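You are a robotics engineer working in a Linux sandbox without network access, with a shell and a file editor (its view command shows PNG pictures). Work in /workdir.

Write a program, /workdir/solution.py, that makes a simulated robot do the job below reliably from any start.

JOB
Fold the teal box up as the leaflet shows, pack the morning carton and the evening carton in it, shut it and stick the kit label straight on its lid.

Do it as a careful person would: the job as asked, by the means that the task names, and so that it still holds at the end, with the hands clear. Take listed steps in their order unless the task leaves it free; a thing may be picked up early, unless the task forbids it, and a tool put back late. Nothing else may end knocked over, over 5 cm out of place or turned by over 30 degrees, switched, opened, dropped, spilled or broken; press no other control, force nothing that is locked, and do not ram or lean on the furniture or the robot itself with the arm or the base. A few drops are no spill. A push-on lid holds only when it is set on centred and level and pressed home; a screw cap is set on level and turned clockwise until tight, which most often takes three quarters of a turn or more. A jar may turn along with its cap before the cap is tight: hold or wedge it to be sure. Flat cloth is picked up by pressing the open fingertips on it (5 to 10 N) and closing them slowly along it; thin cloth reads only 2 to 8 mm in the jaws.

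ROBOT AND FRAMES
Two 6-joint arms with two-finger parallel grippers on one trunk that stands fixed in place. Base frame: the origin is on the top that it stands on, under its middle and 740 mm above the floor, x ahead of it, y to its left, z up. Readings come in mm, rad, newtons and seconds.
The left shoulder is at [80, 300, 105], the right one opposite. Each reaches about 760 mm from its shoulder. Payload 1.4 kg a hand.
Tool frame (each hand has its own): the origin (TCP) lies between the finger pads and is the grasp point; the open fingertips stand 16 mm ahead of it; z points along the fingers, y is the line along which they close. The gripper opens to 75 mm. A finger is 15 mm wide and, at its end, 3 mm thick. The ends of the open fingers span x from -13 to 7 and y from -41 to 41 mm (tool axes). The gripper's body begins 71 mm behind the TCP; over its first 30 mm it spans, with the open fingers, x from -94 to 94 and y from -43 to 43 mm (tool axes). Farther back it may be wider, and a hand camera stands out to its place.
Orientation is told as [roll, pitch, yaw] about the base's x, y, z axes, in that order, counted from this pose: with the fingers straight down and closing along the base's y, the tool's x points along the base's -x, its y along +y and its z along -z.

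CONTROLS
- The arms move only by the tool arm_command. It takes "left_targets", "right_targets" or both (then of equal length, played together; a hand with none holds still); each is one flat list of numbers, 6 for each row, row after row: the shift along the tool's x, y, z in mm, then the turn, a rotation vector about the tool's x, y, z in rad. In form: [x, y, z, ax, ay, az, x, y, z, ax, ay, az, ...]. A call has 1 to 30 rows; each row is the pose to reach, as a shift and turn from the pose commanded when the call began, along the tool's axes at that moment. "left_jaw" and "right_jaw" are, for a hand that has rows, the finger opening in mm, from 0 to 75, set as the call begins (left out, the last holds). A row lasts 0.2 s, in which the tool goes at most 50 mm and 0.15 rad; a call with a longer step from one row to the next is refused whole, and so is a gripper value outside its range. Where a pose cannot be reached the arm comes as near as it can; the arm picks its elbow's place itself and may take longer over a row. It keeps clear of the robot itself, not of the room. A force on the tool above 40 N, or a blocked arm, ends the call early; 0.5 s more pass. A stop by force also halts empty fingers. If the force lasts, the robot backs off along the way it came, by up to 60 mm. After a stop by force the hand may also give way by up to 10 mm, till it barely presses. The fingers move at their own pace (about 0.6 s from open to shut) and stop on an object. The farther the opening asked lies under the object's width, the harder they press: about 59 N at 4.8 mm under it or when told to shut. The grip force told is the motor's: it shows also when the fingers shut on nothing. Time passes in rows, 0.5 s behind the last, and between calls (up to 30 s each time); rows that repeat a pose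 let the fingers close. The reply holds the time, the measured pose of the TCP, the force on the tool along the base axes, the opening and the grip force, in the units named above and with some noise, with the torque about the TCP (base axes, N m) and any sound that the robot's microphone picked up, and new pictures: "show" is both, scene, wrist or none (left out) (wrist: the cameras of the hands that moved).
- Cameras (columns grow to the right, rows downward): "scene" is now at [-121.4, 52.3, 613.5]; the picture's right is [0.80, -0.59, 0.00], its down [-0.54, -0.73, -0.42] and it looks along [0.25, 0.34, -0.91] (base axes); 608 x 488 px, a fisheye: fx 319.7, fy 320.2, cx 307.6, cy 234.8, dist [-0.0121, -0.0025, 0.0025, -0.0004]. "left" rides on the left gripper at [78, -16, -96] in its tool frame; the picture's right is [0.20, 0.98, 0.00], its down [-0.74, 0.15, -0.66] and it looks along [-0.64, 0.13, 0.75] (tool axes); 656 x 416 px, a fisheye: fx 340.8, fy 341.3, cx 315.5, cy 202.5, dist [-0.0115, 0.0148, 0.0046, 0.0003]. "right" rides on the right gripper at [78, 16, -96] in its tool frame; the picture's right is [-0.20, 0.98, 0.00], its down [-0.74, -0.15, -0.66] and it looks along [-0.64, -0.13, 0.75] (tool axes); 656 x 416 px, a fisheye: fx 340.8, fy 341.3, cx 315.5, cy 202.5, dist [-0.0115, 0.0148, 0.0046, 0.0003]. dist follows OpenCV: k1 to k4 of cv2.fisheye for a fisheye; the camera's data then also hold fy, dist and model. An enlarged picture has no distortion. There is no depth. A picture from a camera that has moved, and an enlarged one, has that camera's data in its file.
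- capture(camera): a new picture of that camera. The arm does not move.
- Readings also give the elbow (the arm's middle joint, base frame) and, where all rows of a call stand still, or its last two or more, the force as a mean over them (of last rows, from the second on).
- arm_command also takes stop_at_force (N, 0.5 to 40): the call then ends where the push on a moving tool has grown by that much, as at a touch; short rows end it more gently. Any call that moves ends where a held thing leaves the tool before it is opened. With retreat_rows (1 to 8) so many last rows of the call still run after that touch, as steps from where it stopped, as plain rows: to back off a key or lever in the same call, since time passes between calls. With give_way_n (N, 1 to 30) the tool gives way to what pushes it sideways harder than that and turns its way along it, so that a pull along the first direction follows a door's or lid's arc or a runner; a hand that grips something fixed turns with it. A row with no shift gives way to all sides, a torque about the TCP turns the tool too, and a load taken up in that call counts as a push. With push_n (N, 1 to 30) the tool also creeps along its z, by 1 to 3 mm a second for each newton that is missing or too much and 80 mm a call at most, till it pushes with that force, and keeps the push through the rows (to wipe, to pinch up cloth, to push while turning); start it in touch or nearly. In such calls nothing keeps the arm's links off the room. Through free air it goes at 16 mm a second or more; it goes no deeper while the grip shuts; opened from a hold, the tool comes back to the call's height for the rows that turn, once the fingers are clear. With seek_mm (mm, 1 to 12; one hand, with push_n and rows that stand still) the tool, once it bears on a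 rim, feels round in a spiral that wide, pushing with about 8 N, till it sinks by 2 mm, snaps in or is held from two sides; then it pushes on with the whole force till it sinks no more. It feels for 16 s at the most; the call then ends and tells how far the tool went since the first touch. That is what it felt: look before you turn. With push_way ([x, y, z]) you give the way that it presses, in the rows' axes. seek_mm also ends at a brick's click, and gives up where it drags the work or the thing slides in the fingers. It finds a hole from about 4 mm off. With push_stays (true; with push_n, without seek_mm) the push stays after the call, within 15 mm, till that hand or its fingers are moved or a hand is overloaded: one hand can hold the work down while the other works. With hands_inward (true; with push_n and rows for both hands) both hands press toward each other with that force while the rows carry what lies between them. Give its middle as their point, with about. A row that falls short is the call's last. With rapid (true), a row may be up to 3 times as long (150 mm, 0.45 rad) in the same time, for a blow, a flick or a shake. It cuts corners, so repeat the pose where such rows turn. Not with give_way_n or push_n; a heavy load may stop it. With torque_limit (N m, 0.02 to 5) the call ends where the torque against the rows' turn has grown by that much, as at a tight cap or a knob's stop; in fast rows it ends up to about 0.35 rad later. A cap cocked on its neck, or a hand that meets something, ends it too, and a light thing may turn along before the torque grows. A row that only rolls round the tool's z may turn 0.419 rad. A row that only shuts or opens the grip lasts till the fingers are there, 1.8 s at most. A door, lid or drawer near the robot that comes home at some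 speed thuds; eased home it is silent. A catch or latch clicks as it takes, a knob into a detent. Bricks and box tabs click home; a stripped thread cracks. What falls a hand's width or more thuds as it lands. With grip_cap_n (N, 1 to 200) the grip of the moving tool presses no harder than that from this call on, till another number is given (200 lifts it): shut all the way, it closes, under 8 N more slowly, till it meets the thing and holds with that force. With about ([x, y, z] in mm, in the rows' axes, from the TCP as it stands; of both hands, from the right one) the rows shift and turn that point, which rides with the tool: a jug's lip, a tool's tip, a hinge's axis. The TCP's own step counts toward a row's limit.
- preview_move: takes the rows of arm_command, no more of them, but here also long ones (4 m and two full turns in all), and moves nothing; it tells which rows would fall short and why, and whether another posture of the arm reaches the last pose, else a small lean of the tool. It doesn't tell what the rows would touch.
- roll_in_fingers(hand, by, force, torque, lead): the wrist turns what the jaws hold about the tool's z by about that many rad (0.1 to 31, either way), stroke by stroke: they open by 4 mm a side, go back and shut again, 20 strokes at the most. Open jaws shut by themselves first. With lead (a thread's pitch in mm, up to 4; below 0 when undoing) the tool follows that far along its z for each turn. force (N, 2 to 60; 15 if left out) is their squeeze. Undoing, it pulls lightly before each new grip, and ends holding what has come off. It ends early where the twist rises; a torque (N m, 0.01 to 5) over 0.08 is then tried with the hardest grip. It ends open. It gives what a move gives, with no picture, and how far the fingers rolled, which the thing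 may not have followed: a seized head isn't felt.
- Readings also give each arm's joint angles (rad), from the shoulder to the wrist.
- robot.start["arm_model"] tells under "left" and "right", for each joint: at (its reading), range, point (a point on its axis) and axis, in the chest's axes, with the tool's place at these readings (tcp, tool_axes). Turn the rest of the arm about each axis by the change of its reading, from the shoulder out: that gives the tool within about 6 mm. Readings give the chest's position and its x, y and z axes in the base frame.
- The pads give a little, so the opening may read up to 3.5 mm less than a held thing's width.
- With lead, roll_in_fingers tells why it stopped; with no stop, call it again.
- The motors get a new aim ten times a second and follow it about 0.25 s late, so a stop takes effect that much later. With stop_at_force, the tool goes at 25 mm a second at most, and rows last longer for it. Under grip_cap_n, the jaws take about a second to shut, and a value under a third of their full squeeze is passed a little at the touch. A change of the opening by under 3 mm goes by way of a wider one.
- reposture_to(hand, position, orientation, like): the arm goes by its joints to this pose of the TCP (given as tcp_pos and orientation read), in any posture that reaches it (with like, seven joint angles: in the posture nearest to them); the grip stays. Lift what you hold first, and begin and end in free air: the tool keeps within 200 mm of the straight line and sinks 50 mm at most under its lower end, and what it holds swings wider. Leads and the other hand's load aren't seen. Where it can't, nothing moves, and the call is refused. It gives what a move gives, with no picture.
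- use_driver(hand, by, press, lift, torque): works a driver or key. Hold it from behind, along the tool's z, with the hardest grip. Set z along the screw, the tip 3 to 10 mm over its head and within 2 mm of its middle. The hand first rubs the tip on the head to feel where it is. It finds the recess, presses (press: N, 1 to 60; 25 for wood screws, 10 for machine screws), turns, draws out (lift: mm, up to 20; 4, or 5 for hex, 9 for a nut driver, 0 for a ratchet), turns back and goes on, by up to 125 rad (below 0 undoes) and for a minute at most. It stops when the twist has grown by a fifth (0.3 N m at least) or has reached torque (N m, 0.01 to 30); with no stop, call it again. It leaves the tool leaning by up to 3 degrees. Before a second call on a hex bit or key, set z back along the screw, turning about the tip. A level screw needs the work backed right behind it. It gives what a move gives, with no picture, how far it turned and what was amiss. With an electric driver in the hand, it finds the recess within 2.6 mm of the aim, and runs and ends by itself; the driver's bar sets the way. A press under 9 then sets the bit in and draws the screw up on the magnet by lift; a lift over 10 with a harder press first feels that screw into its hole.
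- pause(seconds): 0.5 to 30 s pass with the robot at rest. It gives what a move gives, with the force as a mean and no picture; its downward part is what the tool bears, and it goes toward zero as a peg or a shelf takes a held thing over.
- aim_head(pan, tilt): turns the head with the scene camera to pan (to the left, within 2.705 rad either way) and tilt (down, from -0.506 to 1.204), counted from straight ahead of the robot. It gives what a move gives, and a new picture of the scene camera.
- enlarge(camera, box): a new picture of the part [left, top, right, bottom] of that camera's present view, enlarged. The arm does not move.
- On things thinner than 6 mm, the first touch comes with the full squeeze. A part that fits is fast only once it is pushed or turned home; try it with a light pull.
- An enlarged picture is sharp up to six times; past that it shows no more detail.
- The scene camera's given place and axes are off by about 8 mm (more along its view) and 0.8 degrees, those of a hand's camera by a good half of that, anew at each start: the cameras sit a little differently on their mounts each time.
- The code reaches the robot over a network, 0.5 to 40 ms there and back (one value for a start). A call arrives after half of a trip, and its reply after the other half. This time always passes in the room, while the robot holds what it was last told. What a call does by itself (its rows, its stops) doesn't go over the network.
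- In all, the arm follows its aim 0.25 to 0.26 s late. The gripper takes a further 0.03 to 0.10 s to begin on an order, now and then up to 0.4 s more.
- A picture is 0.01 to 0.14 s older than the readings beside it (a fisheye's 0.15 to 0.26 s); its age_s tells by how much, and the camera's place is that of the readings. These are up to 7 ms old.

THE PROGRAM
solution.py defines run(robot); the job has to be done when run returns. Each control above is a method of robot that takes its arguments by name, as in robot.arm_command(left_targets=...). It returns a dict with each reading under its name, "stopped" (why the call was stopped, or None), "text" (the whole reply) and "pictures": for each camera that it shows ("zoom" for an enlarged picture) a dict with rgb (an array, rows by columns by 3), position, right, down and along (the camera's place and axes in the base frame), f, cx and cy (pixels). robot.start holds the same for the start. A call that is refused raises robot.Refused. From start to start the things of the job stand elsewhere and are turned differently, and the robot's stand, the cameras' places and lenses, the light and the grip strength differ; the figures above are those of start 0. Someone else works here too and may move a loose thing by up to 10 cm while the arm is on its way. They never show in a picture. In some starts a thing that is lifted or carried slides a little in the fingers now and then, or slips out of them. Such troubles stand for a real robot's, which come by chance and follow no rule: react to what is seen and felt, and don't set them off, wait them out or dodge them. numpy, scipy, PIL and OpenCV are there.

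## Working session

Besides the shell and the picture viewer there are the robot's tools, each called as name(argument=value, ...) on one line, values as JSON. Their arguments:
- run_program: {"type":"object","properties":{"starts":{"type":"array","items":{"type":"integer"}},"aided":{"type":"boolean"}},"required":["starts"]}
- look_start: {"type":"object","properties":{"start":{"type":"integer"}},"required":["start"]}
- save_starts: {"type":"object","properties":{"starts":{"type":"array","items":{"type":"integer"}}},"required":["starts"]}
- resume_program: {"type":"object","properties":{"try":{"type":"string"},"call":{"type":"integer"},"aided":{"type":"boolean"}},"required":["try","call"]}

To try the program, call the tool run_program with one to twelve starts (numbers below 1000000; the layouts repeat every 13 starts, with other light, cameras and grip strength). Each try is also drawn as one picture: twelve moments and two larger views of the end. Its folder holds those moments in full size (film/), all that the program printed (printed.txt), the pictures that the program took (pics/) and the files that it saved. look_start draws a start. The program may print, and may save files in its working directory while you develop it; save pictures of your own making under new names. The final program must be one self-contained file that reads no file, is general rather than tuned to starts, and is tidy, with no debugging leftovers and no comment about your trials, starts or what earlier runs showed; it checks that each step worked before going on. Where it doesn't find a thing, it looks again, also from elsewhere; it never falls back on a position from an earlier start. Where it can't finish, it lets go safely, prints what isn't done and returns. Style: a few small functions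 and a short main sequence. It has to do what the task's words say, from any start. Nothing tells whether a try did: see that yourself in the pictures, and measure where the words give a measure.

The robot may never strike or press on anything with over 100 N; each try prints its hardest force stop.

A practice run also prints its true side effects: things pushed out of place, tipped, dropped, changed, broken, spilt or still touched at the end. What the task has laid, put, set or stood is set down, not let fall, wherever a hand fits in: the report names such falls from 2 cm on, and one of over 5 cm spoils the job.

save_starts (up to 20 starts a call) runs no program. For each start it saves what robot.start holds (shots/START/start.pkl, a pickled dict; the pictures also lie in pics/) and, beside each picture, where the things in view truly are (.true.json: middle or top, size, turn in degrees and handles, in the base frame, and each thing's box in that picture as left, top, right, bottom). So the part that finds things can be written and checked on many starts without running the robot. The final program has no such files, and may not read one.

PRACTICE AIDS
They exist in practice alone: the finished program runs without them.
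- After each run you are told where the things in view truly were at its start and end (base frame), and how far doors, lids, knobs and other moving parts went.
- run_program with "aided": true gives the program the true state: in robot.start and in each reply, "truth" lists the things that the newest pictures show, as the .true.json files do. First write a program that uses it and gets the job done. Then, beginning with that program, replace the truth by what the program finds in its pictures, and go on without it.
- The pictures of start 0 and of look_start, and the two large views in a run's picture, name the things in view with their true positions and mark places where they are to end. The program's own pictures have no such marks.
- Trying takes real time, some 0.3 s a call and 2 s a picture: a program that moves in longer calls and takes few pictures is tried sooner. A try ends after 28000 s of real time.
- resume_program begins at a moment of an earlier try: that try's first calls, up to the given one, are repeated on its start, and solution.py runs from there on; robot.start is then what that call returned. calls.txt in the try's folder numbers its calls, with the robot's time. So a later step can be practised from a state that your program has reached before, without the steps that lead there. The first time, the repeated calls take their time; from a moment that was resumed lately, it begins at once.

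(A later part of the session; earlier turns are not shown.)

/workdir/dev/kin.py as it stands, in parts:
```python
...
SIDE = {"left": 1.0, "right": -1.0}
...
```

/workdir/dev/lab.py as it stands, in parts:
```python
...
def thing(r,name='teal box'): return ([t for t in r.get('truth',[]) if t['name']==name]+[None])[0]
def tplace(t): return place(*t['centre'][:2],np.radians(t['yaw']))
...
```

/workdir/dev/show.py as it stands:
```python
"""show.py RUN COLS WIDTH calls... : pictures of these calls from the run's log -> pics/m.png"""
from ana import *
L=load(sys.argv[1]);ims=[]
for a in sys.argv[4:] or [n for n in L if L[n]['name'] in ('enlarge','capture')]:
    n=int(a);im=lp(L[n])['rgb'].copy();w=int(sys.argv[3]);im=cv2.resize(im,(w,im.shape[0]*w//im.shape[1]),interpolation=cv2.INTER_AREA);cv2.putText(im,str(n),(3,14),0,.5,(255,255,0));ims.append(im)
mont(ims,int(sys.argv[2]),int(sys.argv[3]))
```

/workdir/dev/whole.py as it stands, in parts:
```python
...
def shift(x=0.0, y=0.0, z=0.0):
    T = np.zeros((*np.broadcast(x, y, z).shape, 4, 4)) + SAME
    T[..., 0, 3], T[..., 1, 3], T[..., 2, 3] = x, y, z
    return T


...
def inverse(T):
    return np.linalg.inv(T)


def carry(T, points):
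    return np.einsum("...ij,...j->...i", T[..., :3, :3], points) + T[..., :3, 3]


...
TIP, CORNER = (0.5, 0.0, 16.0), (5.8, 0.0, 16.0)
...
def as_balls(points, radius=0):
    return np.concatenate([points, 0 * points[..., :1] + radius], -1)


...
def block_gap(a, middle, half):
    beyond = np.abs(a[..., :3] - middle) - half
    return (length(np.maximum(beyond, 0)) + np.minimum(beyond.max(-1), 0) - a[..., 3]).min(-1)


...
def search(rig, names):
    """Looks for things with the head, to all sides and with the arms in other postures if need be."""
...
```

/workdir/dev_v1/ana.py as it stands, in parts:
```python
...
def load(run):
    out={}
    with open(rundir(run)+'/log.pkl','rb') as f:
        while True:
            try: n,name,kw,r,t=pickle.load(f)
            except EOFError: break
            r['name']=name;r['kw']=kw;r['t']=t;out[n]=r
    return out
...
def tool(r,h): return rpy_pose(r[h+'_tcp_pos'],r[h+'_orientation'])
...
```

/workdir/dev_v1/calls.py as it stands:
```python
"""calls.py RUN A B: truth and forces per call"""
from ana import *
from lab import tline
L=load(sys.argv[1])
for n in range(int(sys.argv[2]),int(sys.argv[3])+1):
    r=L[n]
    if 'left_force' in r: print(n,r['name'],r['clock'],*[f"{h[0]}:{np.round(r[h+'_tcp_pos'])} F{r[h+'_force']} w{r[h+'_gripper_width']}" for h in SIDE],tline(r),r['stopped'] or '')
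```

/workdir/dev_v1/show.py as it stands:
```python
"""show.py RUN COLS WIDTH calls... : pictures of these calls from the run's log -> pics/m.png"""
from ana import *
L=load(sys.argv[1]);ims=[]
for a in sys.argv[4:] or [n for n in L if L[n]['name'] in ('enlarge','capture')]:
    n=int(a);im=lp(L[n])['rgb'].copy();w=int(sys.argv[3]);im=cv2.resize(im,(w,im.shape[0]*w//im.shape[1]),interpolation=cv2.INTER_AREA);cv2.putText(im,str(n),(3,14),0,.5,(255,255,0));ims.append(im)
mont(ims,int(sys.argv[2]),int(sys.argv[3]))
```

```bash
cd /workdir/dev; cat > t_.py <<'E'
from ana import *
import glob,re
np.set_printoptions(precision=0,suppress=True,linewidth=200)
for d in sorted(glob.glob('/workdir/runs/07[0-7]_start*')):
    m=re.search(r'0(\d+)_start(\d+)',d)
    try: L=load(m[1]+'_'+m[2])
    except Exception: continue
    seen=set()
    for n,r in L.items():
        for h in SIDE:
            if h+'_tcp_pos' not in r or h+'_targets' not in r['kw']: continue
            T=tool(r,h);w=max(r[h+'_gripper_width'],0);P=carry(T,[(0,s*(w/2+3),16) for s in (1,-1)]);P[:,1]=abs(P[:,1])
            g=[block_gap(as_balls(p[None]),(60,300,0),(42,106,50)) for p in P];p=P[np.argmin(g)]
            bad=bool(re.search(h+' hand out of reach.*would meet',r['text']))
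            k=(bad,*np.round(p/8))
            if min(g)<45 and k not in seen: seen.add(k);print(m[1],m[2],n,h[0],'BAD' if bad else 'ok ',p,'w',round(w),'gap',round(min(g)),'z',T[:3,2].round(1)*10*[1,np.sign(T[1,3]),1])
E
python3 t_.py | sort -k5,5 -s | cut -c1-100; python3 - <<'E'
import cv2
im=cv2.imread('/workdir/runs/077_start42/film/'+sorted(__import__('os').listdir('/workdir/runs/077_start42/film'))[-1]);print(im.shape, sorted(__import__('os').listdir('/workdir/runs/077_start42/film')))
E
python3 show.py 77_42 2 500 395 387
```

```text
74 1 101 r BAD [ 21. 150.   6.] w 0 gap 44 z [-5. -1. -8.]
74 5 215 r BAD [ 96. 193.  51.] w 0 gap 1 z [-3.  5. -8.]
76 29 396 l BAD [ 46. 186.  57.] w 75 gap 11 z [ -1.   1. -10.]
76 29 407 l BAD [ 64. 186.  55.] w 75 gap 10 z [  0.   1. -10.]
76 29 418 l BAD [ 62. 185.  47.] w 75 gap 9 z [  0.   1. -10.]
76 30 388 r BAD [ 38. 191.  55.] w 75 gap 5 z [  2.   2. -10.]
76 30 401 r BAD [ 36. 193.  66.] w 75 gap 16 z [  2.   2. -10.]
76 30 427 r BAD [ 39. 191.  65.] w 75 gap 15 z [  2.   2. -10.]
77 42 388 r BAD [ 53. 195.  61.] w 75 gap 11 z [  2.   1. -10.]
77 42 400 r BAD [ 53. 201.  63.] w 75 gap 13 z [ -1.   2. -10.]
77 42 425 r BAD [ 52. 202.  64.] w 75 gap 14 z [-3.  2. -9.]
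77 45 399 r BAD [ 94. 203.  52.] w 75 gap 2 z [-1.  6. -8.]
77 45 410 r BAD [ 98. 191.  55.] w 75 gap 5 z [-1.  4. -9.]
77 45 422 r BAD [103. 191.  40.] w 75 gap 3 z [ 2.  5. -8.]
77 45 434 r BAD [100. 191.  51.] w 75 gap 3 z [ 1.  5. -9.]
74 0 78 r ok  [ 95. 170.  41.] w 75 gap 24 z [ 3.  3. -9.]
74 1 23 l ok  [104. 170.  63.] w 75 gap 27 z [ -1.   2. -10.]
74 1 75 r ok  [111. 171.  65.] w 75 gap 28 z [ 0. -4. -9.]
74 11 148 l ok  [ 89. 153.  17.] w 0 gap 41 z [-4.  0. -9.]
74 11 149 l ok  [ 89. 152.  56.] w 0 gap 43 z [-4.  0. -9.]
74 12 17 l ok  [118. 199.  82.] w 75 gap 36 z [ -1.   0. -10.]
74 12 20 l ok  [146. 186.  26.] w 75 gap 44 z [ -1.  -2. -10.]
74 12 44 l ok  [123. 180.  53.] w 75 gap 25 z [ -0.  -0. -10.]
74 12 189 l ok  [102. 155.   4.] w 0 gap 39 z [-3. -1. -9.]
74 12 190 l ok  [104. 154.  45.] w 0 gap 40 z [-3. -1. -9.]
74 3 17 l ok  [117. 194.  81.] w 75 gap 34 z [ -1.   0. -10.]
74 3 159 l ok  [ 54. 151.  44.] w 0 gap 43 z [-4. -1. -9.]
74 3 160 l ok  [101. 162.   5.] w 0 gap 32 z [-4. -1. -9.]
74 3 161 l ok  [107. 164.  44.] w 0 gap 30 z [-4. -1. -9.]
74 3 174 l ok  [117. 165.  75.] w 51 gap 41 z [ 0. -5. -9.]
74 4 170 r ok  [142. 252.  44.] w 0 gap 40 z [-2.  5. -8.]
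74 4 178 r ok  [ 21. 170.  43.] w 0 gap 24 z [-4.  1. -9.]
74 4 179 r ok  [ 32. 154.   6.] w 0 gap 40 z [-4.  1. -9.]
74 4 180 r ok  [ 36. 149.  45.] w 0 gap 45 z [-4.  1. -9.]
74 4 189 r ok  [ 36. 156.   5.] w 0 gap 38 z [-4.  2. -9.]
74 4 210 r ok  [ 29. 152.  44.] w 0 gap 42 z [-5.  0. -8.]
74 4 220 l ok  [139. 237.  47.] w 0 gap 37 z [-0.  6. -8.]
74 4 221 l ok  [121. 227.   6.] w 0 gap 19 z [-1.  6. -8.]
74 4 222 l ok  [120. 226.  44.] w 0 gap 18 z [-1.  6. -8.]
74 5 17 l ok  [119. 186.  82.] w 75 gap 37 z [ -1.   0. -10.]
74 5 44 l ok  [124. 169.  52.] w 75 gap 33 z [ -0.  -0. -10.]
74 5 178 r ok  [ 78. 162.  55.] w 60 gap 33 z [ 5.  3. -8.]
74 5 188 l ok  [ 37. 151.  47.] w 0 gap 43 z [-3.  2. -9.]
74 7 13 l ok  [102. 172.  80.] w 75 gap 37 z [-1. -4. -9.]
74 7 90 l ok  [133. 163.  47.] w 75 gap 44 z [  2.  -0. -10.]
74 7 133 r ok  [ 76. 181.  61.] w 75 gap 17 z [ -0.   3. -10.]
75 0 72 r ok  [ 85. 168.  84.] w 75 gap 43 z [ 1.  4. -9.]
75 0 78 r ok  [ 94. 169.  56.] w 75 gap 26 z [ 3.  3. -9.]
75 0 123 l ok  [ 68. 161.  45.] w 0 gap 33 z [-4.  4. -8.]
75 0 124 l ok  [131. 201.   9.] w 0 gap 29 z [-3.  5. -8.]
75 0 125 l ok  [133. 198.  47.] w 0 gap 31 z [-3.  4. -8.]
75 0 196 l ok  [145. 199.  29.] w 50 gap 43 z [ 1. -5. -8.]
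75 10 50 r ok  [ 82. 208.  81.] w 75 gap 31 z [  2.   0. -10.]
75 11 137 l ok  [ 97. 152.  -0.] w 0 gap 42 z [-4.  2. -9.]
75 11 138 l ok  [104. 149.  37.] w 0 gap 45 z [-4.  2. -9.]
75 11 230 r ok  [138. 234.  47.] w 0 gap 36 z [-4.  2. -9.]
75 11 286 l ok  [129. 234.  39.] w 0 gap 27 z [-4.  2. -9.]
75 12 17 l ok  [114. 166.  42.] w 75 gap 30 z [ 3. -1. -9.]
75 12 41 l ok  [130. 199.  76.] w 75 gap 38 z [ -1.  -2. -10.]
75 12 135 l ok  [144. 265.   3.] w 0 gap 42 z [-3.  5. -8.]
75 12 136 l ok  [147. 264.  44.] w 0 gap 45 z [-2.  5. -8.]
75 12 404 r ok  [110. 175.  60.] w 75 gap 23 z [ -1.   0. -10.]
75 12 407 r ok  [110. 177.   9.] w 75 gap 19 z [ -1.   0. -10.]
75 12 408 r ok  [119. 164.   7.] w 44 gap 34 z [ -1.   0. -10.]
75 12 409 r ok  [120. 164.  63.] w 44 gap 38 z [ -1.   0. -10.]
75 2 108 r ok  [141. 371.  42.] w 0 gap 39 z [-5.  2. -9.]
75 2 137 r ok  [134. 384.  42.] w 0 gap 32 z [-4.  0. -9.]
75 2 193 l ok  [135. 176.  74.] w 59 gap 44 z [ 3.  4. -9.]
75 2 197 l ok  [118. 180.  72.] w 50 gap 30 z [ 2.  4. -9.]
75 3 17 l ok  [117. 194.  88.] w 75 gap 41 z [ -1.   0. -10.]
75 3 41 l ok  [129. 196.  78.] w 75 gap 39 z [ -1.  -2. -10.]
75 3 428 l ok  [ 72. 182.  68.] w 75 gap 22 z [-2.  2. -9.]
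75 3 431 l ok  [ 69. 180.  17.] w 75 gap 14 z [-2.  2. -9.]
75 3 432 l ok  [ 64. 168.  16.] w 45 gap 26 z [-2.  2. -9.]
75 3 433 l ok  [ 66. 166.  68.] w 45 gap 33 z [-2.  2. -9.]
75 4 88 l ok  [133. 233.   6.] w 0 gap 31 z [-1.  5. -9.]
75 4 89 l ok  [128. 230.  41.] w 0 gap 26 z [-1.  5. -9.]
75 4 93 l ok  [ -2. 186.  47.] w 0 gap 22 z [ -1.   1. -10.]
75 4 94 l ok  [ 12. 151.   6.] w 0 gap 44 z [ -1.   1. -10.]
75 4 138 l ok  [ 28. 175.  39.] w 0 gap 19 z [-3.  5. -8.]
75 4 139 l ok  [105. 174.   5.] w 0 gap 20 z [-3.  5. -8.]
75 4 140 l ok  [107. 173.  43.] w 0 gap 22 z [-3.  5. -8.]
75 5 17 l ok  [119. 186.  91.] w 75 gap 45 z [ -1.   0. -10.]
75 5 41 l ok  [129. 189.  78.] w 75 gap 39 z [ -1.  -2. -10.]
75 5 44 l ok  [124. 169.  63.] w 75 gap 36 z [ -1.  -0. -10.]
75 5 130 l ok  [145. 311.  12.] w 0 gap 43 z [-5.  3. -8.]
75 6 168 l ok  [ 94. 150.  12.] w 0 gap 44 z [-4.  2. -9.]
75 6 211 r ok  [110. 165.  11.] w 0 gap 31 z [-3.  3. -9.]
75 6 212 r ok  [112. 164.  49.] w 0 gap 31 z [-3.  3. -9.]
75 6 220 r ok  [ 96. 175.  49.] w 0 gap 19 z [-3.  3. -9.]
75 6 221 r ok  [110. 177.  11.] w 0 gap 18 z [-3.  3. -9.]
75 6 222 r ok  [111. 178.  51.] w 0 gap 19 z [-3.  3. -9.]
75 7 13 l ok  [102. 172.  85.] w 75 gap 41 z [-1. -4. -9.]
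75 7 130 l ok  [ 89. 171.  17.] w 0 gap 23 z [-6.  4. -8.]
75 7 131 l ok  [ 95. 172.  55.] w 0 gap 22 z [-5.  4. -8.]
75 7 376 r ok  [ 41. 150.   7.] w 75 gap 44 z [ -0.  -1. -10.]
75 9 75 r ok  [115. 159.  73.] w 75 gap 44 z [ 0. -4. -9.]
75 9 78 r ok  [136. 189.  48.] w 75 gap 34 z [  1.  -2. -10.]
75 9 203 r ok  [ 77. 163.  45.] w 0 gap 31 z [-3.  5. -8.]
75 9 204 r ok  [105. 175.   9.] w 0 gap 20 z [-3.  5. -8.]
75 9 205 r ok  [110. 172.  45.] w 0 gap 23 z [-3.  5. -8.]
76 26 78 r ok  [ 94. 166.  56.] w 75 gap 29 z [ 3.  3. -9.]
76 26 124 l ok  [ 69. 169.  45.] w 0 gap 25 z [-4.  4. -8.]
76 26 125 l ok  [133. 208.   9.] w 0 gap 31 z [-3.  5. -8.]
76 26 126 l ok  [137. 206.  46.] w 0 gap 35 z [-3.  4. -8.]
76 26 371 r ok  [ 62. 166.  64.] w 75 gap 31 z [-3. -1. -9.]
76 26 374 r ok  [ 62. 169.  14.] w 75 gap 25 z [-3. -1. -9.]
76 26 375 r ok  [ 71. 154.  10.] w 44 gap 40 z [-3. -1. -9.]
76 26 376 r ok  [ 71. 156.  67.] w 44 gap 42 z [-3. -1. -9.]
76 28 133 r ok  [ 46. 155.  43.] w 0 gap 39 z [-4.  2. -9.]
76 28 183 l ok  [125. 162.  71.] w 50 gap 45 z [ 1.  4. -9.]
76 28 215 r ok  [110. 156.  40.] w 0 gap 38 z [ 3. -3. -9.]
76 28 219 r ok  [105. 182.  66.] w 0 gap 21 z [ 3. -3. -9.]
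76 29 17 l ok  [119. 186.  90.] w 75 gap 45 z [ -1.   0. -10.]
76 29 20 l ok  [111. 188.  85.] w 75 gap 37 z [-3. -1. -9.]
76 29 41 l ok  [131. 187.  76.] w 75 gap 39 z [ -1.  -2. -10.]
76 29 126 l ok  [ 96. 187.   9.] w 0 gap 7 z [-4.  4. -8.]
76 29 127 l ok  [ 99. 185.  48.] w 0 gap 9 z [-4.  4. -8.]
76 29 393 l ok  [ 48. 193.  73.] w 75 gap 23 z [ -1.   2. -10.]
76 29 404 l ok  [ 64. 189.  69.] w 75 gap 20 z [  0.   1. -10.]
76 29 408 l ok  [ 64. 183.  60.] w 75 gap 14 z [  0.   1. -10.]
76 29 415 l ok  [ 64. 185.  67.] w 75 gap 19 z [  0.   1. -10.]
76 30 68 r ok  [129. 195.  80.] w 75 gap 40 z [-0. -4. -9.]
76 30 382 r ok  [ -2. 204.  75.] w 75 gap 31 z [ -0.   2. -10.]
76 30 385 r ok  [ 39. 191.  71.] w 75 gap 22 z [  2.   2. -10.]
76 30 389 r ok  [ 40. 190.  64.] w 75 gap 14 z [  2.   2. -10.]
76 30 398 r ok  [ 36. 190.  72.] w 75 gap 22 z [  2.   2. -10.]
76 30 402 r ok  [ 38. 187.  59.] w 75 gap 12 z [  2.   2. -10.]
76 30 424 r ok  [ 38. 187.  71.] w 75 gap 22 z [  2.   2. -10.]
76 31 17 l ok  [114. 151.  44.] w 75 gap 44 z [ 3. -1. -9.]
76 31 41 l ok  [127. 186.  77.] w 75 gap 38 z [ -1.  -2. -10.]
76 31 44 l ok  [123. 167.  64.] w 75 gap 37 z [ -0.  -0. -10.]
76 31 124 r ok  [ 25. 155.  46.] w 0 gap 39 z [-0.  4. -9.]
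76 32 152 l ok  [ 72. 158.  13.] w 0 gap 36 z [-5.  3. -8.]
76 32 153 l ok  [ 72. 155.  48.] w 0 gap 39 z [-5.  3. -8.]
76 32 156 r ok  [ 63. 172.  55.] w 0 gap 22 z [-3.  5. -8.]
76 32 157 r ok  [104. 185.  16.] w 0 gap 9 z [-3.  5. -8.]
76 32 158 r ok  [107. 184.  55.] w 0 gap 12 z [-3.  5. -8.]
76 33 13 l ok  [101. 173.  86.] w 75 gap 42 z [-1. -4. -9.]
76 33 115 l ok  [143. 305.  12.] w 0 gap 41 z [-4.  4. -8.]
76 33 116 l ok  [145. 304.  51.] w 0 gap 43 z [-4.  4. -8.]
76 34 29 l ok  [136. 197.  77.] w 75 gap 43 z [-1.  3. -9.]
76 34 154 r ok  [134. 421.  44.] w 0 gap 35 z [-4.  0. -9.]
76 34 170 r ok  [ 95. 185.  10.] w 0 gap 9 z [-5.  3. -8.]
76 34 171 r ok  [ 98. 183.  49.] w 0 gap 11 z [-5.  3. -8.]
76 34 189 l ok  [ 90. 169.  60.] w 0 gap 27 z [-4.  5. -8.]
76 34 190 l ok  [ 60. 174.  52.] w 0 gap 20 z [-4.  5. -8.]
76 34 191 l ok  [ 81. 179.  17.] w 0 gap 15 z [-4.  5. -8.]
76 34 192 l ok  [ 82. 180.  56.] w 0 gap 15 z [-4.  5. -8.]
76 34 246 l ok  [ 93. 166.  61.] w 0 gap 30 z [-4.  5. -8.]
76 34 247 l ok  [ 62. 171.  54.] w 0 gap 23 z [-4.  5. -8.]
76 34 248 l ok  [ 75. 172.  17.] w 0 gap 22 z [-4.  5. -8.]
76 34 249 l ok  [ 84. 175.  55.] w 0 gap 19 z [-4.  5. -8.]
76 34 365 l ok  [114. 210.  87.] w 60 gap 39 z [ 3.  5. -8.]
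76 34 368 l ok  [146. 210.  48.] w 3 gap 44 z [ 1.  5. -8.]
76 34 369 l ok  [101. 216.  87.] w 50 gap 37 z [ 1.  5. -8.]
76 34 392 l ok  [102. 182.  44.] w 50 gap 12 z [ 1.  6. -8.]
76 34 393 l ok  [133. 183.  50.] w 3 gap 33 z [ 2.  6. -8.]
76 35 90 r ok  [104. 206.  87.] w 75 gap 37 z [ -1.  -2. -10.]
76 35 193 l ok  [104. 174.  79.] w 50 gap 35 z [ 2.  5. -9.]
76 36 50 r ok  [ 83. 202.  77.] w 75 gap 27 z [  2.   0. -10.]
76 37 112 r ok  [142. 269.  39.] w 0 gap 40 z [-4.  4. -8.]
76 37 113 r ok  [134. 248.   2.] w 0 gap 32 z [-4.  5. -8.]
76 37 114 r ok  [136. 244.  39.] w 0 gap 34 z [-4.  4. -8.]
76 37 386 r ok  [ 38. 160.  74.] w 75 gap 42 z [ 1.  3. -9.]
76 37 389 r ok  [ 35. 159.  23.] w 75 gap 35 z [ 1.  3. -9.]
76 37 390 r ok  [ 20. 161.  19.] w 44 gap 33 z [ 1.  3. -9.]
76 37 391 r ok  [ 21. 160.  71.] w 44 gap 40 z [ 1.  3. -9.]
76 38 17 l ok  [117. 194.  91.] w 75 gap 44 z [ -1.   0. -10.]
76 38 41 l ok  [129. 197.  77.] w 75 gap 38 z [ -1.  -2. -10.]
76 38 393 r ok  [109. 175.  58.] w 75 gap 21 z [ -1.   1. -10.]
76 38 396 r ok  [109. 178.  10.] w 75 gap 18 z [ -1.   0. -10.]
76 38 397 r ok  [118. 165.   7.] w 44 gap 33 z [ -1.   0. -10.]
76 38 398 r ok  [121. 166.  64.] w 44 gap 37 z [ -1.   0. -10.]
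77 39 20 l ok  [142. 224.  40.] w 75 gap 40 z [ -1.  -2. -10.]
77 39 78 r ok  [ 94. 164.  56.] w 75 gap 31 z [ 3.  3. -9.]
77 40 153 r ok  [ 96. 168.  46.] w 0 gap 26 z [-3.  5. -8.]
77 40 154 r ok  [116. 173.  10.] w 0 gap 25 z [-3.  5. -8.]
77 40 155 r ok  [120. 173.  48.] w 0 gap 28 z [-3.  5. -8.]
77 41 108 r ok  [136. 370.  42.] w 0 gap 34 z [-5.  2. -8.]
77 41 127 r ok  [139. 397.  43.] w 0 gap 37 z [-5.  1. -8.]
77 41 132 r ok  [144. 390.  41.] w 0 gap 42 z [-4. -1. -9.]
77 42 17 l ok  [119. 182.  88.] w 75 gap 44 z [ -1.   0. -10.]
77 42 41 l ok  [130. 185.  77.] w 75 gap 40 z [ -1.  -2. -10.]
77 42 385 r ok  [ 53. 194.  62.] w 75 gap 12 z [  2.   1. -10.]
77 42 389 r ok  [ 52. 197.  60.] w 75 gap 10 z [  2.   1. -10.]
77 42 396 r ok  [ 62. 190.  71.] w 75 gap 21 z [ -1.   1. -10.]
77 42 397 r ok  [ 53. 201.  65.] w 75 gap 15 z [ -1.   1. -10.]
77 44 41 l ok  [129. 181.  77.] w 75 gap 41 z [ -1.  -2. -10.]
77 44 44 l ok  [123. 161.  64.] w 75 gap 41 z [ -0.  -0. -10.]
77 44 130 l ok  [143. 316.  12.] w 0 gap 41 z [-5.  3. -8.]
77 45 396 r ok  [ 96. 191.  59.] w 75 gap 9 z [-1.  5. -8.]
77 45 400 r ok  [ 96. 202.  52.] w 75 gap 2 z [-1.  6. -8.]
77 45 407 r ok  [100. 191.  58.] w 75 gap 9 z [-1.  4. -9.]
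77 45 419 r ok  [101. 190.  52.] w 75 gap 4 z [ 2.  5. -9.]
77 46 13 l ok  [101. 169.  88.] w 75 gap 45 z [-1. -4. -9.]
77 46 124 l ok  [ 50. 161.  48.] w 0 gap 33 z [-3.  3. -9.]
77 46 224 l ok  [144. 189.  32.] w 51 gap 43 z [-2. -5. -8.]
77 48 90 r ok  [107. 198.  88.] w 75 gap 38 z [ -1.  -2. -10.]
77 50 203 r ok  [142. 236.  41.] w 0 gap 40 z [-2.  4. -9.]
77 50 229 l ok  [137. 188.  42.] w 0 gap 35 z [-5. -2. -9.]
(400, 640, 3) ['00_0s.png', '01_26s.png', '02_75s.png', '03_110s.png', '04_161s.png', '05_231s.png', '06_361s.png', '07_508s.png', '08_632s.png', '09_747s.png', '10_918s.png', '11_1002s.png']
```

View /workdir/pics/m.png

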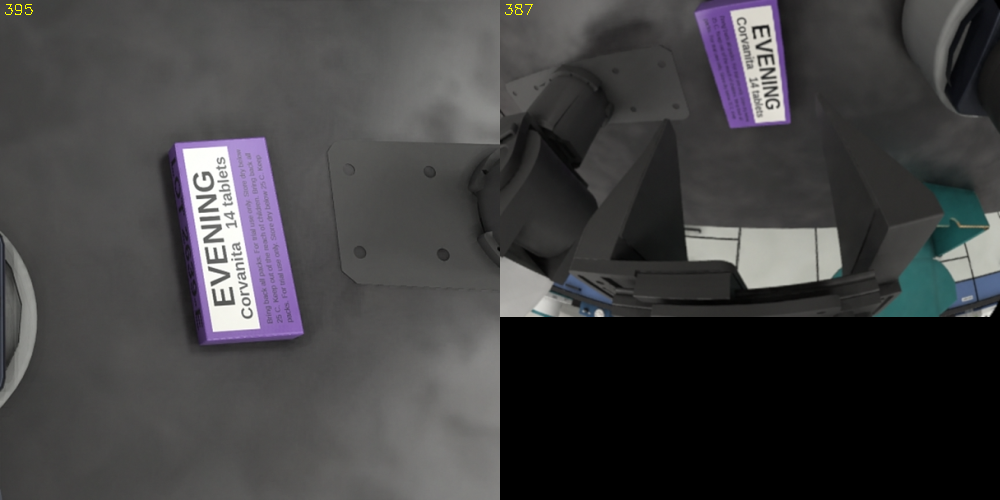

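```bash
cd /workdir/dev; cat > t_.py <<'E'
from ana import *
from lab import thing,tplace
np.set_printoptions(precision=1,suppress=True,linewidth=200)
for run,ns in (('77_50',range(602,609)),('76_37',range(574,579))):
  L=load(run);lab=None
  for n in ns:
    r=L[n];t=thing(r,'kit label')
    if lab is None: lab=tplace(t)@shift(z=75)
    if 'right_tcp_pos' in r:
        T=inverse(lab)@tool(r,'right');print(n,r['name'],r['kw'].get('right_jaw'),carry(T,TIP),T[:3,2].round(2),r['right_gripper_width'],r['right_gripper_force'],r['right_force'],t and (t['centre'],t['yaw']),r['right_joint angles'] if 'right_joint angles' in r else '')
E
python3 t_.py; grep -E "search (evening|label)" ../runs/077_start47/out.txt | head -11 | cut -c1-80;  grep -E "search evening" ../runs/076_start34/out.txt | head -3;  grep -E "^\[6(0[6-9]|1)" ../runs/077_start50/out.txt | cut -c1-100; python3 show.py 77_47 3 330 4 8 9 ; cp ../pics/m.png ../pics/m1.png; python3 calls.py 77_47 1 14 | cut -c1-100
```

```text
603 arm_command None [  7.3 -24.5  20.7] [ 0.4  0.6 -0.7] 49.9 0.0 [-1.4, 0.1, -1.6] ([186.0, -477.0, 83.0], -90.0) [-1.751, -0.567, 0.0, 2.496, 0.85, 0.883, 0.494]
604 arm_command 14.0 [ -0.4 -37.    5.2] [ 0.4  0.6 -0.7] 13.8 0.1 [0.0, -1.0, 0.9] ([185.0, -477.0, 82.0], -90.0) [-1.834, -0.541, 0.0, 2.536, 0.871, 0.864, 0.386]
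605 arm_command 0.0 [ -0.9 -29.4  16.9] [ 0.4  0.6 -0.7] 0.1 45.4 [0.1, -0.4, -0.5] ([164.0, -515.0, 76.0], -174.0) [-1.854, -0.55, 0.0, 2.532, 0.883, 0.78, 0.367]
606 arm_command 50.0 [-22.1 -51.6  77.3] [ 0.4  0.6 -0.7] 50.0 0.0 [1.9, -0.7, -2.5] ([123.0, -528.0, 0.0], 3.0) [-1.972, -0.588, 0.0, 2.255, 1.307, 0.843, 0.199]
607 reposture_to None [-22.8 -50.8  79.7] [ 0.4  0.6 -0.7] 50.0 0.0 [-0.1, 0.9, -1.8] ([123.0, -528.0, 0.0], 3.0) [-1.963, -0.592, 0.0, 2.246, 1.316, 0.843, 0.201]
608 arm_command None [-87.1 153.6 133.8] [ 0.2  0.5 -0.8] 50.0 0.1 [-2.2, -0.9, -2.3] ([123.0, -528.0, 0.0], 3.0) [-0.295, -0.276, 0.0, 1.738, 1.082, 1.607, 0.038]
575 arm_command None [  6.7 -23.5  19.6] [ 0.4  0.6 -0.7] 50.4 0.1 [0.4, 0.1, -2.1] ([185.0, -477.0, 83.0], -90.0) [-1.751, -0.567, 0.0, 2.503, 0.846, 0.88, 0.503]
576 arm_command 14.0 [ -1.6 -35.4   4.6] [ 0.4  0.6 -0.7] 14.4 0.1 [1.4, -1.3, 1.3] ([199.0, -477.0, 75.0], -98.0) [-1.827, -0.552, 0.0, 2.543, 0.867, 0.869, 0.407]
577 arm_command 0.0 [ -3.3 -32.9  11.1] [ 0.4  0.6 -0.7] 0.3 56.3 [-0.5, 0.5, 5.3] ([201.0, -481.0, 82.0], -105.0) [-1.866, -0.546, 0.0, 2.543, 0.888, 0.798, 0.354]
578 arm_command None [ -2.4 -15.7  67.4] [ 0.4  0.6 -0.7] 0.0 52.4 [-0.6, 0.4, -2.4] ([204.0, -476.0, 110.0], -109.0) [-1.709, -0.634, 0.0, 2.344, 1.033, 0.895, 0.553]
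[8] search evening 0.30 [  18. -408.  170.]  
[9] search label 90.74 [245.8  91.   80. ]  
[13] search evening 50.34 [  86. -504.  150.]  
[17] search evening 0.13 [-378. -596.  100.]  
[21] search evening 0.31 [  26. -416.  170.]  
[25] search evening 50.25 [  94. -516.  150.]  
[29] search evening 0.13 [258. 608.  10.]  
[33] search evening 0.31 [  10. -404.  170.]  
[37] search evening 50.29 [  78. -500.  150.]  
[41] search evening 0.16 [118. 344.  50.]  
[48] search evening 0.29 [  18. -408.  170.]  
[8] search evening 0.24 [  22. -408.  170.]  
[13] search evening 60.26 [  86. -508.  150.]  
[17] search evening 0.13 [-374. -608.  100.]  
[609] located q0.93 B(303.9 122.1 -123.0) err(-0.1 2.5 -0.7) B92/91 
[609] grasp 52 16 right [-10.5 -30.5 -30. ] 45  
[612] hand sees label 0.33 None  
[615] search label 0.24 [  90. -352.  170.]  
1 reposture_to 0.8 l:[395. 295. 115.] F[-1.8, -1.3, -1.8] w74.8 r:[ 396. -296.  120.] F[-0.2, 0.8, -
2 arm_command 2.8 l:[324. 382. 226.] F[1.1, -0.9, 1.9] w74.8 r:[ 396. -296.  120.] F[0.3, 0.6, -0.3]
3 reposture_to 3.6 l:[324. 382. 226.] F[1.5, -0.5, 2.6] w74.8 r:[ 396. -295.  123.] F[-2.6, -0.7, -3
4 arm_command 5.6 l:[324. 382. 225.] F[1.7, -0.3, 2.0] w74.8 r:[ 324. -381.  228.] F[4.0, 0.6, 4.4] 
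5 aim_head 6.9 l:[324. 382. 225.] F[1.3, -0.1, 2.2] w74.8 r:[ 324. -382.  228.] F[2.0, 0.5, 3.0] w75
10 arm_command 11.0 l:[451. 241. 239.] F[0.0, 1.3, -0.2] w74.8 r:[ 324. -382.  227.] F[2.0, 0.6, 2.8
11 arm_command 12.9 l:[451. 241. 239.] F[-2.5, 0.5, -1.4] w74.8 r:[ 450. -243.  237.] F[1.0, 0.3, -0
12 aim_head 14.0 l:[451. 241. 239.] F[-2.3, 0.1, -2.2] w74.8 r:[ 450. -242.  237.] F[-3.2, -0.1, -2.
14 arm_command 17.3 l:[217. 421. 184.] F[0.6, -1.0, 1.8] w74.8 r:[ 450. -242.  237.] F[-1.9, -1.1, -Traceback (most recent call last):
  File "/workdir/dev/show.py", line 5, in <module>
    n=int(a);im=lp(L[n])['rgb'].copy();w=int(sys.argv[3]);im=cv2.resize(im,(w,im.shape[0]*w//im.shape[1]),interpolation=cv2.INTER_AREA);cv2.putText(im,str(n),(3,14),0,.5,(255,255,0));ims.append(im)
                ~~^^^^^^
  File "/workdir/dev/ana.py", line 37, in lp
    c=cam or list(r['pictures'])[0]; p=dict(r['pictures'][c]); p['rgb']=cv2.imdecode(p['png'],1); return p
             ~~~~~~~~~~~~~~~~~~~^^^
IndexError: list index out of range
```

```bash
cd /workdir/dev; ls; cat side.py
```

```text
__pycache__
ana.py
box.py
build.py
cal.py
cal_10.pkl
cal_23.pkl
calls.py
e_.py
ed.py
fake.py
final.py
find.py
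fk.sh
fold.py
g2_.py
g3_.py
g4_.py
g_.py
geo.py
h_.py
i_.py
j_.py
k_.py
kin.py
l_.py
lab.py
label.py
lay.py
lid.py
main.py
meet.py
mont.py
o_.py
old
old2
old3
pack.py
path.py
plan.py
probes.pkl
q1.py
q2.py
q3.py
r_.py
rig.py
rig0.py
saves
scan.py
see.py
show.py
side.py
sum.sh
t_.py
tf.py
tr.sh
use.sh
v1.py
v2.py
v3.py
v4.py
whole.py
why.py
from fold import *

# ---- The double side walls ----


def side_panels(hand):
    return [f"{hand} {panel}" for panel in ("outer", "top", "inner")]


def behind_side(arm, angle, force=0, shifted=0):
    where = (88.2, -26, 1.5) + 104 * ray(X, Z, angle) + shifted
    return arm.at(where, (np.interp(angle, [20, 90], [42, 10]), angle / 3.5, (angle - 96) / 4), TIP, force * ray(X, Z, angle + 90))


def raise_side(arm):
    """The other hand lifts the box, so that this one gets under the flat side wall and can bend it up."""
    holder, held = arm.other, on_side if arm.rig.folds.get(arm.other.hand + " inner", 0) > 75 else on_front
    take_hold(holder, held)
    arm.travel(behind_side(arm, 10, shifted=38 * X + 50 * Z), jaw=1)
    holder.move(held(holder), held(holder, 72), held(holder, 72, lifted=55), step=12)
    arm.move(behind_side(arm, 10, shifted=38 * X), behind_side(arm, 10), step=14)
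    arm.rig.play({arm: arm.way([behind_side(arm, 20, 0.7)], 9), holder: holder.way([held(holder, 72), held(holder, 72, 6)], 9)})
    arm.rig.note("down", arm, holder)  # dev
    arm.move(*[behind_side(arm, angle, 0.9) for angle in range(30, 91, 10)])
    holder.move(held(holder, force=8), rest=15)
    arm.rig.note("up", arm)  # dev
    arm.rig.folds[arm.hand + " outer"] = 48
    arm.leave(*[behind_side(arm, angle) for angle in range(80, 35, -10)], behind_side(arm, 40, shifted=30 * X + 30 * Z))


def wedge_ears(arm):
    """Drags the back wall upright by its ear and bears on both ears with the fingers' flat, which keeps both walls up.

    The nearer to the wall the fingers land on the ear, the more they raise it.
    """
    def at(angle, push=(0, 0, 0), shifted=0):
        return arm.at((86, 38.5, 1.5) + 58 * ray(Y, Z, angle) + shifted, (65, 30, 0), (-5, -5.3, -2), push)

    start, lead = np.clip(arm.rig.folds["back"], 66, 82) + 37 - arm.bias, 1.5 * Y
    arm.travel(at(start, shifted=30 * Z), jaw=1)
    for most in (1.8, 3, 99):
        arm.land(at(start, shifted=lead + 8 * Z), at(start, shifted=lead), at(start, -3.5 * Z, lead))
        arm.rig.note(f"landed {lead[1]:.1f}", arm)  # dev
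        if abs(short := arm.where(pose=at(start)[0])[1] - arm.where()[1]) < most:
            break
        arm.move(at(start, shifted=lead + 8 * Z))
        lead = lead + 0.8 * short * Y
    arm.move(*[at(angle, (0, 0.02 * (100 - angle), -5)) for angle in np.linspace(start, 131, 8)], at(131, -13 * Z), rest=1)
    arm.rig.note("wedged", arm)  # dev
    arm.will_leave((at(131, shifted=10 * Z), 1), (at(131, shifted=(45, -15, 28)), 1), springs={"back": 75})
    arm.rig.folds["back"] = 87


def blame_ear(prop, wall):
    """A wall that the prop does not hold up has a splayed ear, which is then folded anew."""
    prop.rig.folds[f"{prop.hand} {wall} ear"] = 70
    raise Trouble(f"the {wall} wall does not stand upright")


def prop_walls(arm):
    """Props the front and the back wall with the other hand. Too low, their ears block the side's top; too high, they do themselves."""
    rig, prop = arm.rig, arm.other
    take_hold(arm, on_front)
    arm.move(on_front(arm, 89, 8))
    for _ in range(2):
        prop.release()
        locate(rig)
        wedge_ears(prop)
        locate(rig)
        if abs(short := 87.5 - rig.folds["back"]) < 3.6:
            rig.folds["front"], prop.springs["front"] = 87, 60
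            arm.will_leave((on_front(arm, 89, above=50), 30))
            return arm.release()
        prop.bias = np.clip(prop.bias + 0.6 * short, -5, 5)
    blame_ear(prop, "back")


def astride(arm, depth, lean, jaw, push=(-1.5, 0, 0), angle=90):
    """The outer fingertip against the outer wall, so far below its top."""
    where = (89.7, -8, 1.5) + (59 - depth) * ray(X, Z, angle)
    return arm.at(where, (lean, 28, 0), (0.5, -jaw / 2, 16), push)


def roll_over(arm):
    """Pushes the outer wall upright and the inner one over its top, and ends with the fingers astride them."""
    def rolling(angle, jaw=0):
        way = ray(X, Z, angle + 90)
        return arm.at((88, -8, 60.6) + 46 * ray(X, Z, angle) - 4 * way, (12, 28, 0), (0.5, jaw / 2, 16), 1.4 * way - 0.3 * X)

    arm.clicked = False
    outer, top, inner = (arm.rig.folds.get(name, 0) for name in side_panels(arm.hand))
    if top + inner < 80:
        arm.travel(behind_side(arm, 30, shifted=35 * X + 30 * Z), jaw=1)
        arm.move(*[behind_side(arm, angle, 0.7) for angle in np.linspace(30, 90, 8)])
        arm.move(*[rolling(angle) for angle in range(95, 150, 6)])
        arm.move(rolling(151, 20), rolling(152, 45), rolling(153, 60), jaw=60, rest=3)
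        arm.move(*[rolling(angle, 60) for angle in range(157, 190, 4)])
    elif outer < 75:
        arm.travel(astride(arm, -45, 45, OPEN, 0 * X, 32), jaw=OPEN)
        arm.move(*[astride(arm, 13, np.interp(angle, [45, 90], [45, 12]), OPEN, -0.5 * X, angle) for angle in range(30, 91, 10)])
    else:
        arm.travel(astride(arm, -30, 12, 30, 0 * X), jaw=60)
        arm.move(astride(arm, 13, 12, 30, 0 * X), step=12)
    arm.move(astride(arm, 13, 12, 46), astride(arm, 15, 12, 46), astride(arm, 18, 12, 46), jaw=46, rest=2)
    arm.rig.note("rolled", arm)  # dev
    arm.rig.check(arm.pose[2, 3] < arm.goal[2, 3] + 14, f"the {arm.hand} side catches on the ears")
    arm.rig.call("pause", seconds=9)


def seat_tab(arm):
    """Squeezes the two walls lightly and strokes down them, which sinks the tab into its slot, then presses it home."""
    def stroke(depth, force=0):
        return arm.at((85, -28 + 0.53 * max(depth, 38), 60.6 - depth), (0, 28, 0), TIP, (0, 0.3 * force, -force))

    def on_top(height, force=0):
        return arm.at((80.5, -5, height), (66, 25, 0), (-4, -4.3, 2), (0.1 * force, 0, -force))

    rig = arm.rig
    rig.folds.update(dict.fromkeys(side_panels(arm.hand), 90))
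    arm.will_leave((stroke(-22), 46))
    arm.move(astride(arm, 26, 4, 46), astride(arm, 38, -3, 46, (-1, 0, -4)), step=8)
    for _ in range(2):
        arm.move(astride(arm, 38, -3, 36, (-0.5, 0, -2)), jaw=36)
        arm.move(*[astride(arm, 38, -2, jaw, -2 * Z) for jaw in (28, 20, 12)], *[stroke(38, force) for force in (2, 3, 5)],
                 *[stroke(depth, 7) for depth in range(41, 53, 2)], stroke(51, 4), jaw=8.9, cap=25)
        rig.note("stroked", arm)  # dev
        if arm.clicked:
            break
    rig.check(arm.clicked or arm.squeeze > 1.5, f"the {arm.hand} side's walls are not between the fingers")
    arm.will_leave((stroke(-22), 30))
    arm.travel(on_top(85), jaw=1)
    arm.land(on_top(70), on_top(62, 3))
    arm.move(on_top(62, 14), rest=4)
    rig.note("pressed", arm)  # dev
    arm.leave(on_top(63), on_top(85))
    rig.check(arm.clicked, f"the {arm.hand} tab did not click into its slot")


def close_first_side(arm):
    """The front and the back wall have to be held up until the side is clamped."""
    prop_walls(arm)
    arm.park()
    locate(arm.rig, ["front"])
    if arm.rig.folds["front"] < 81:
        blame_ear(arm.other, "front")
    roll_over(arm)
    seat_tab(arm)
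    arm.other.springs = {}
    grip_side(arm)


def close_second_side(arm):
    take_hold(arm.other, on_side)
    roll_over(arm)
    seat_tab(arm)
```

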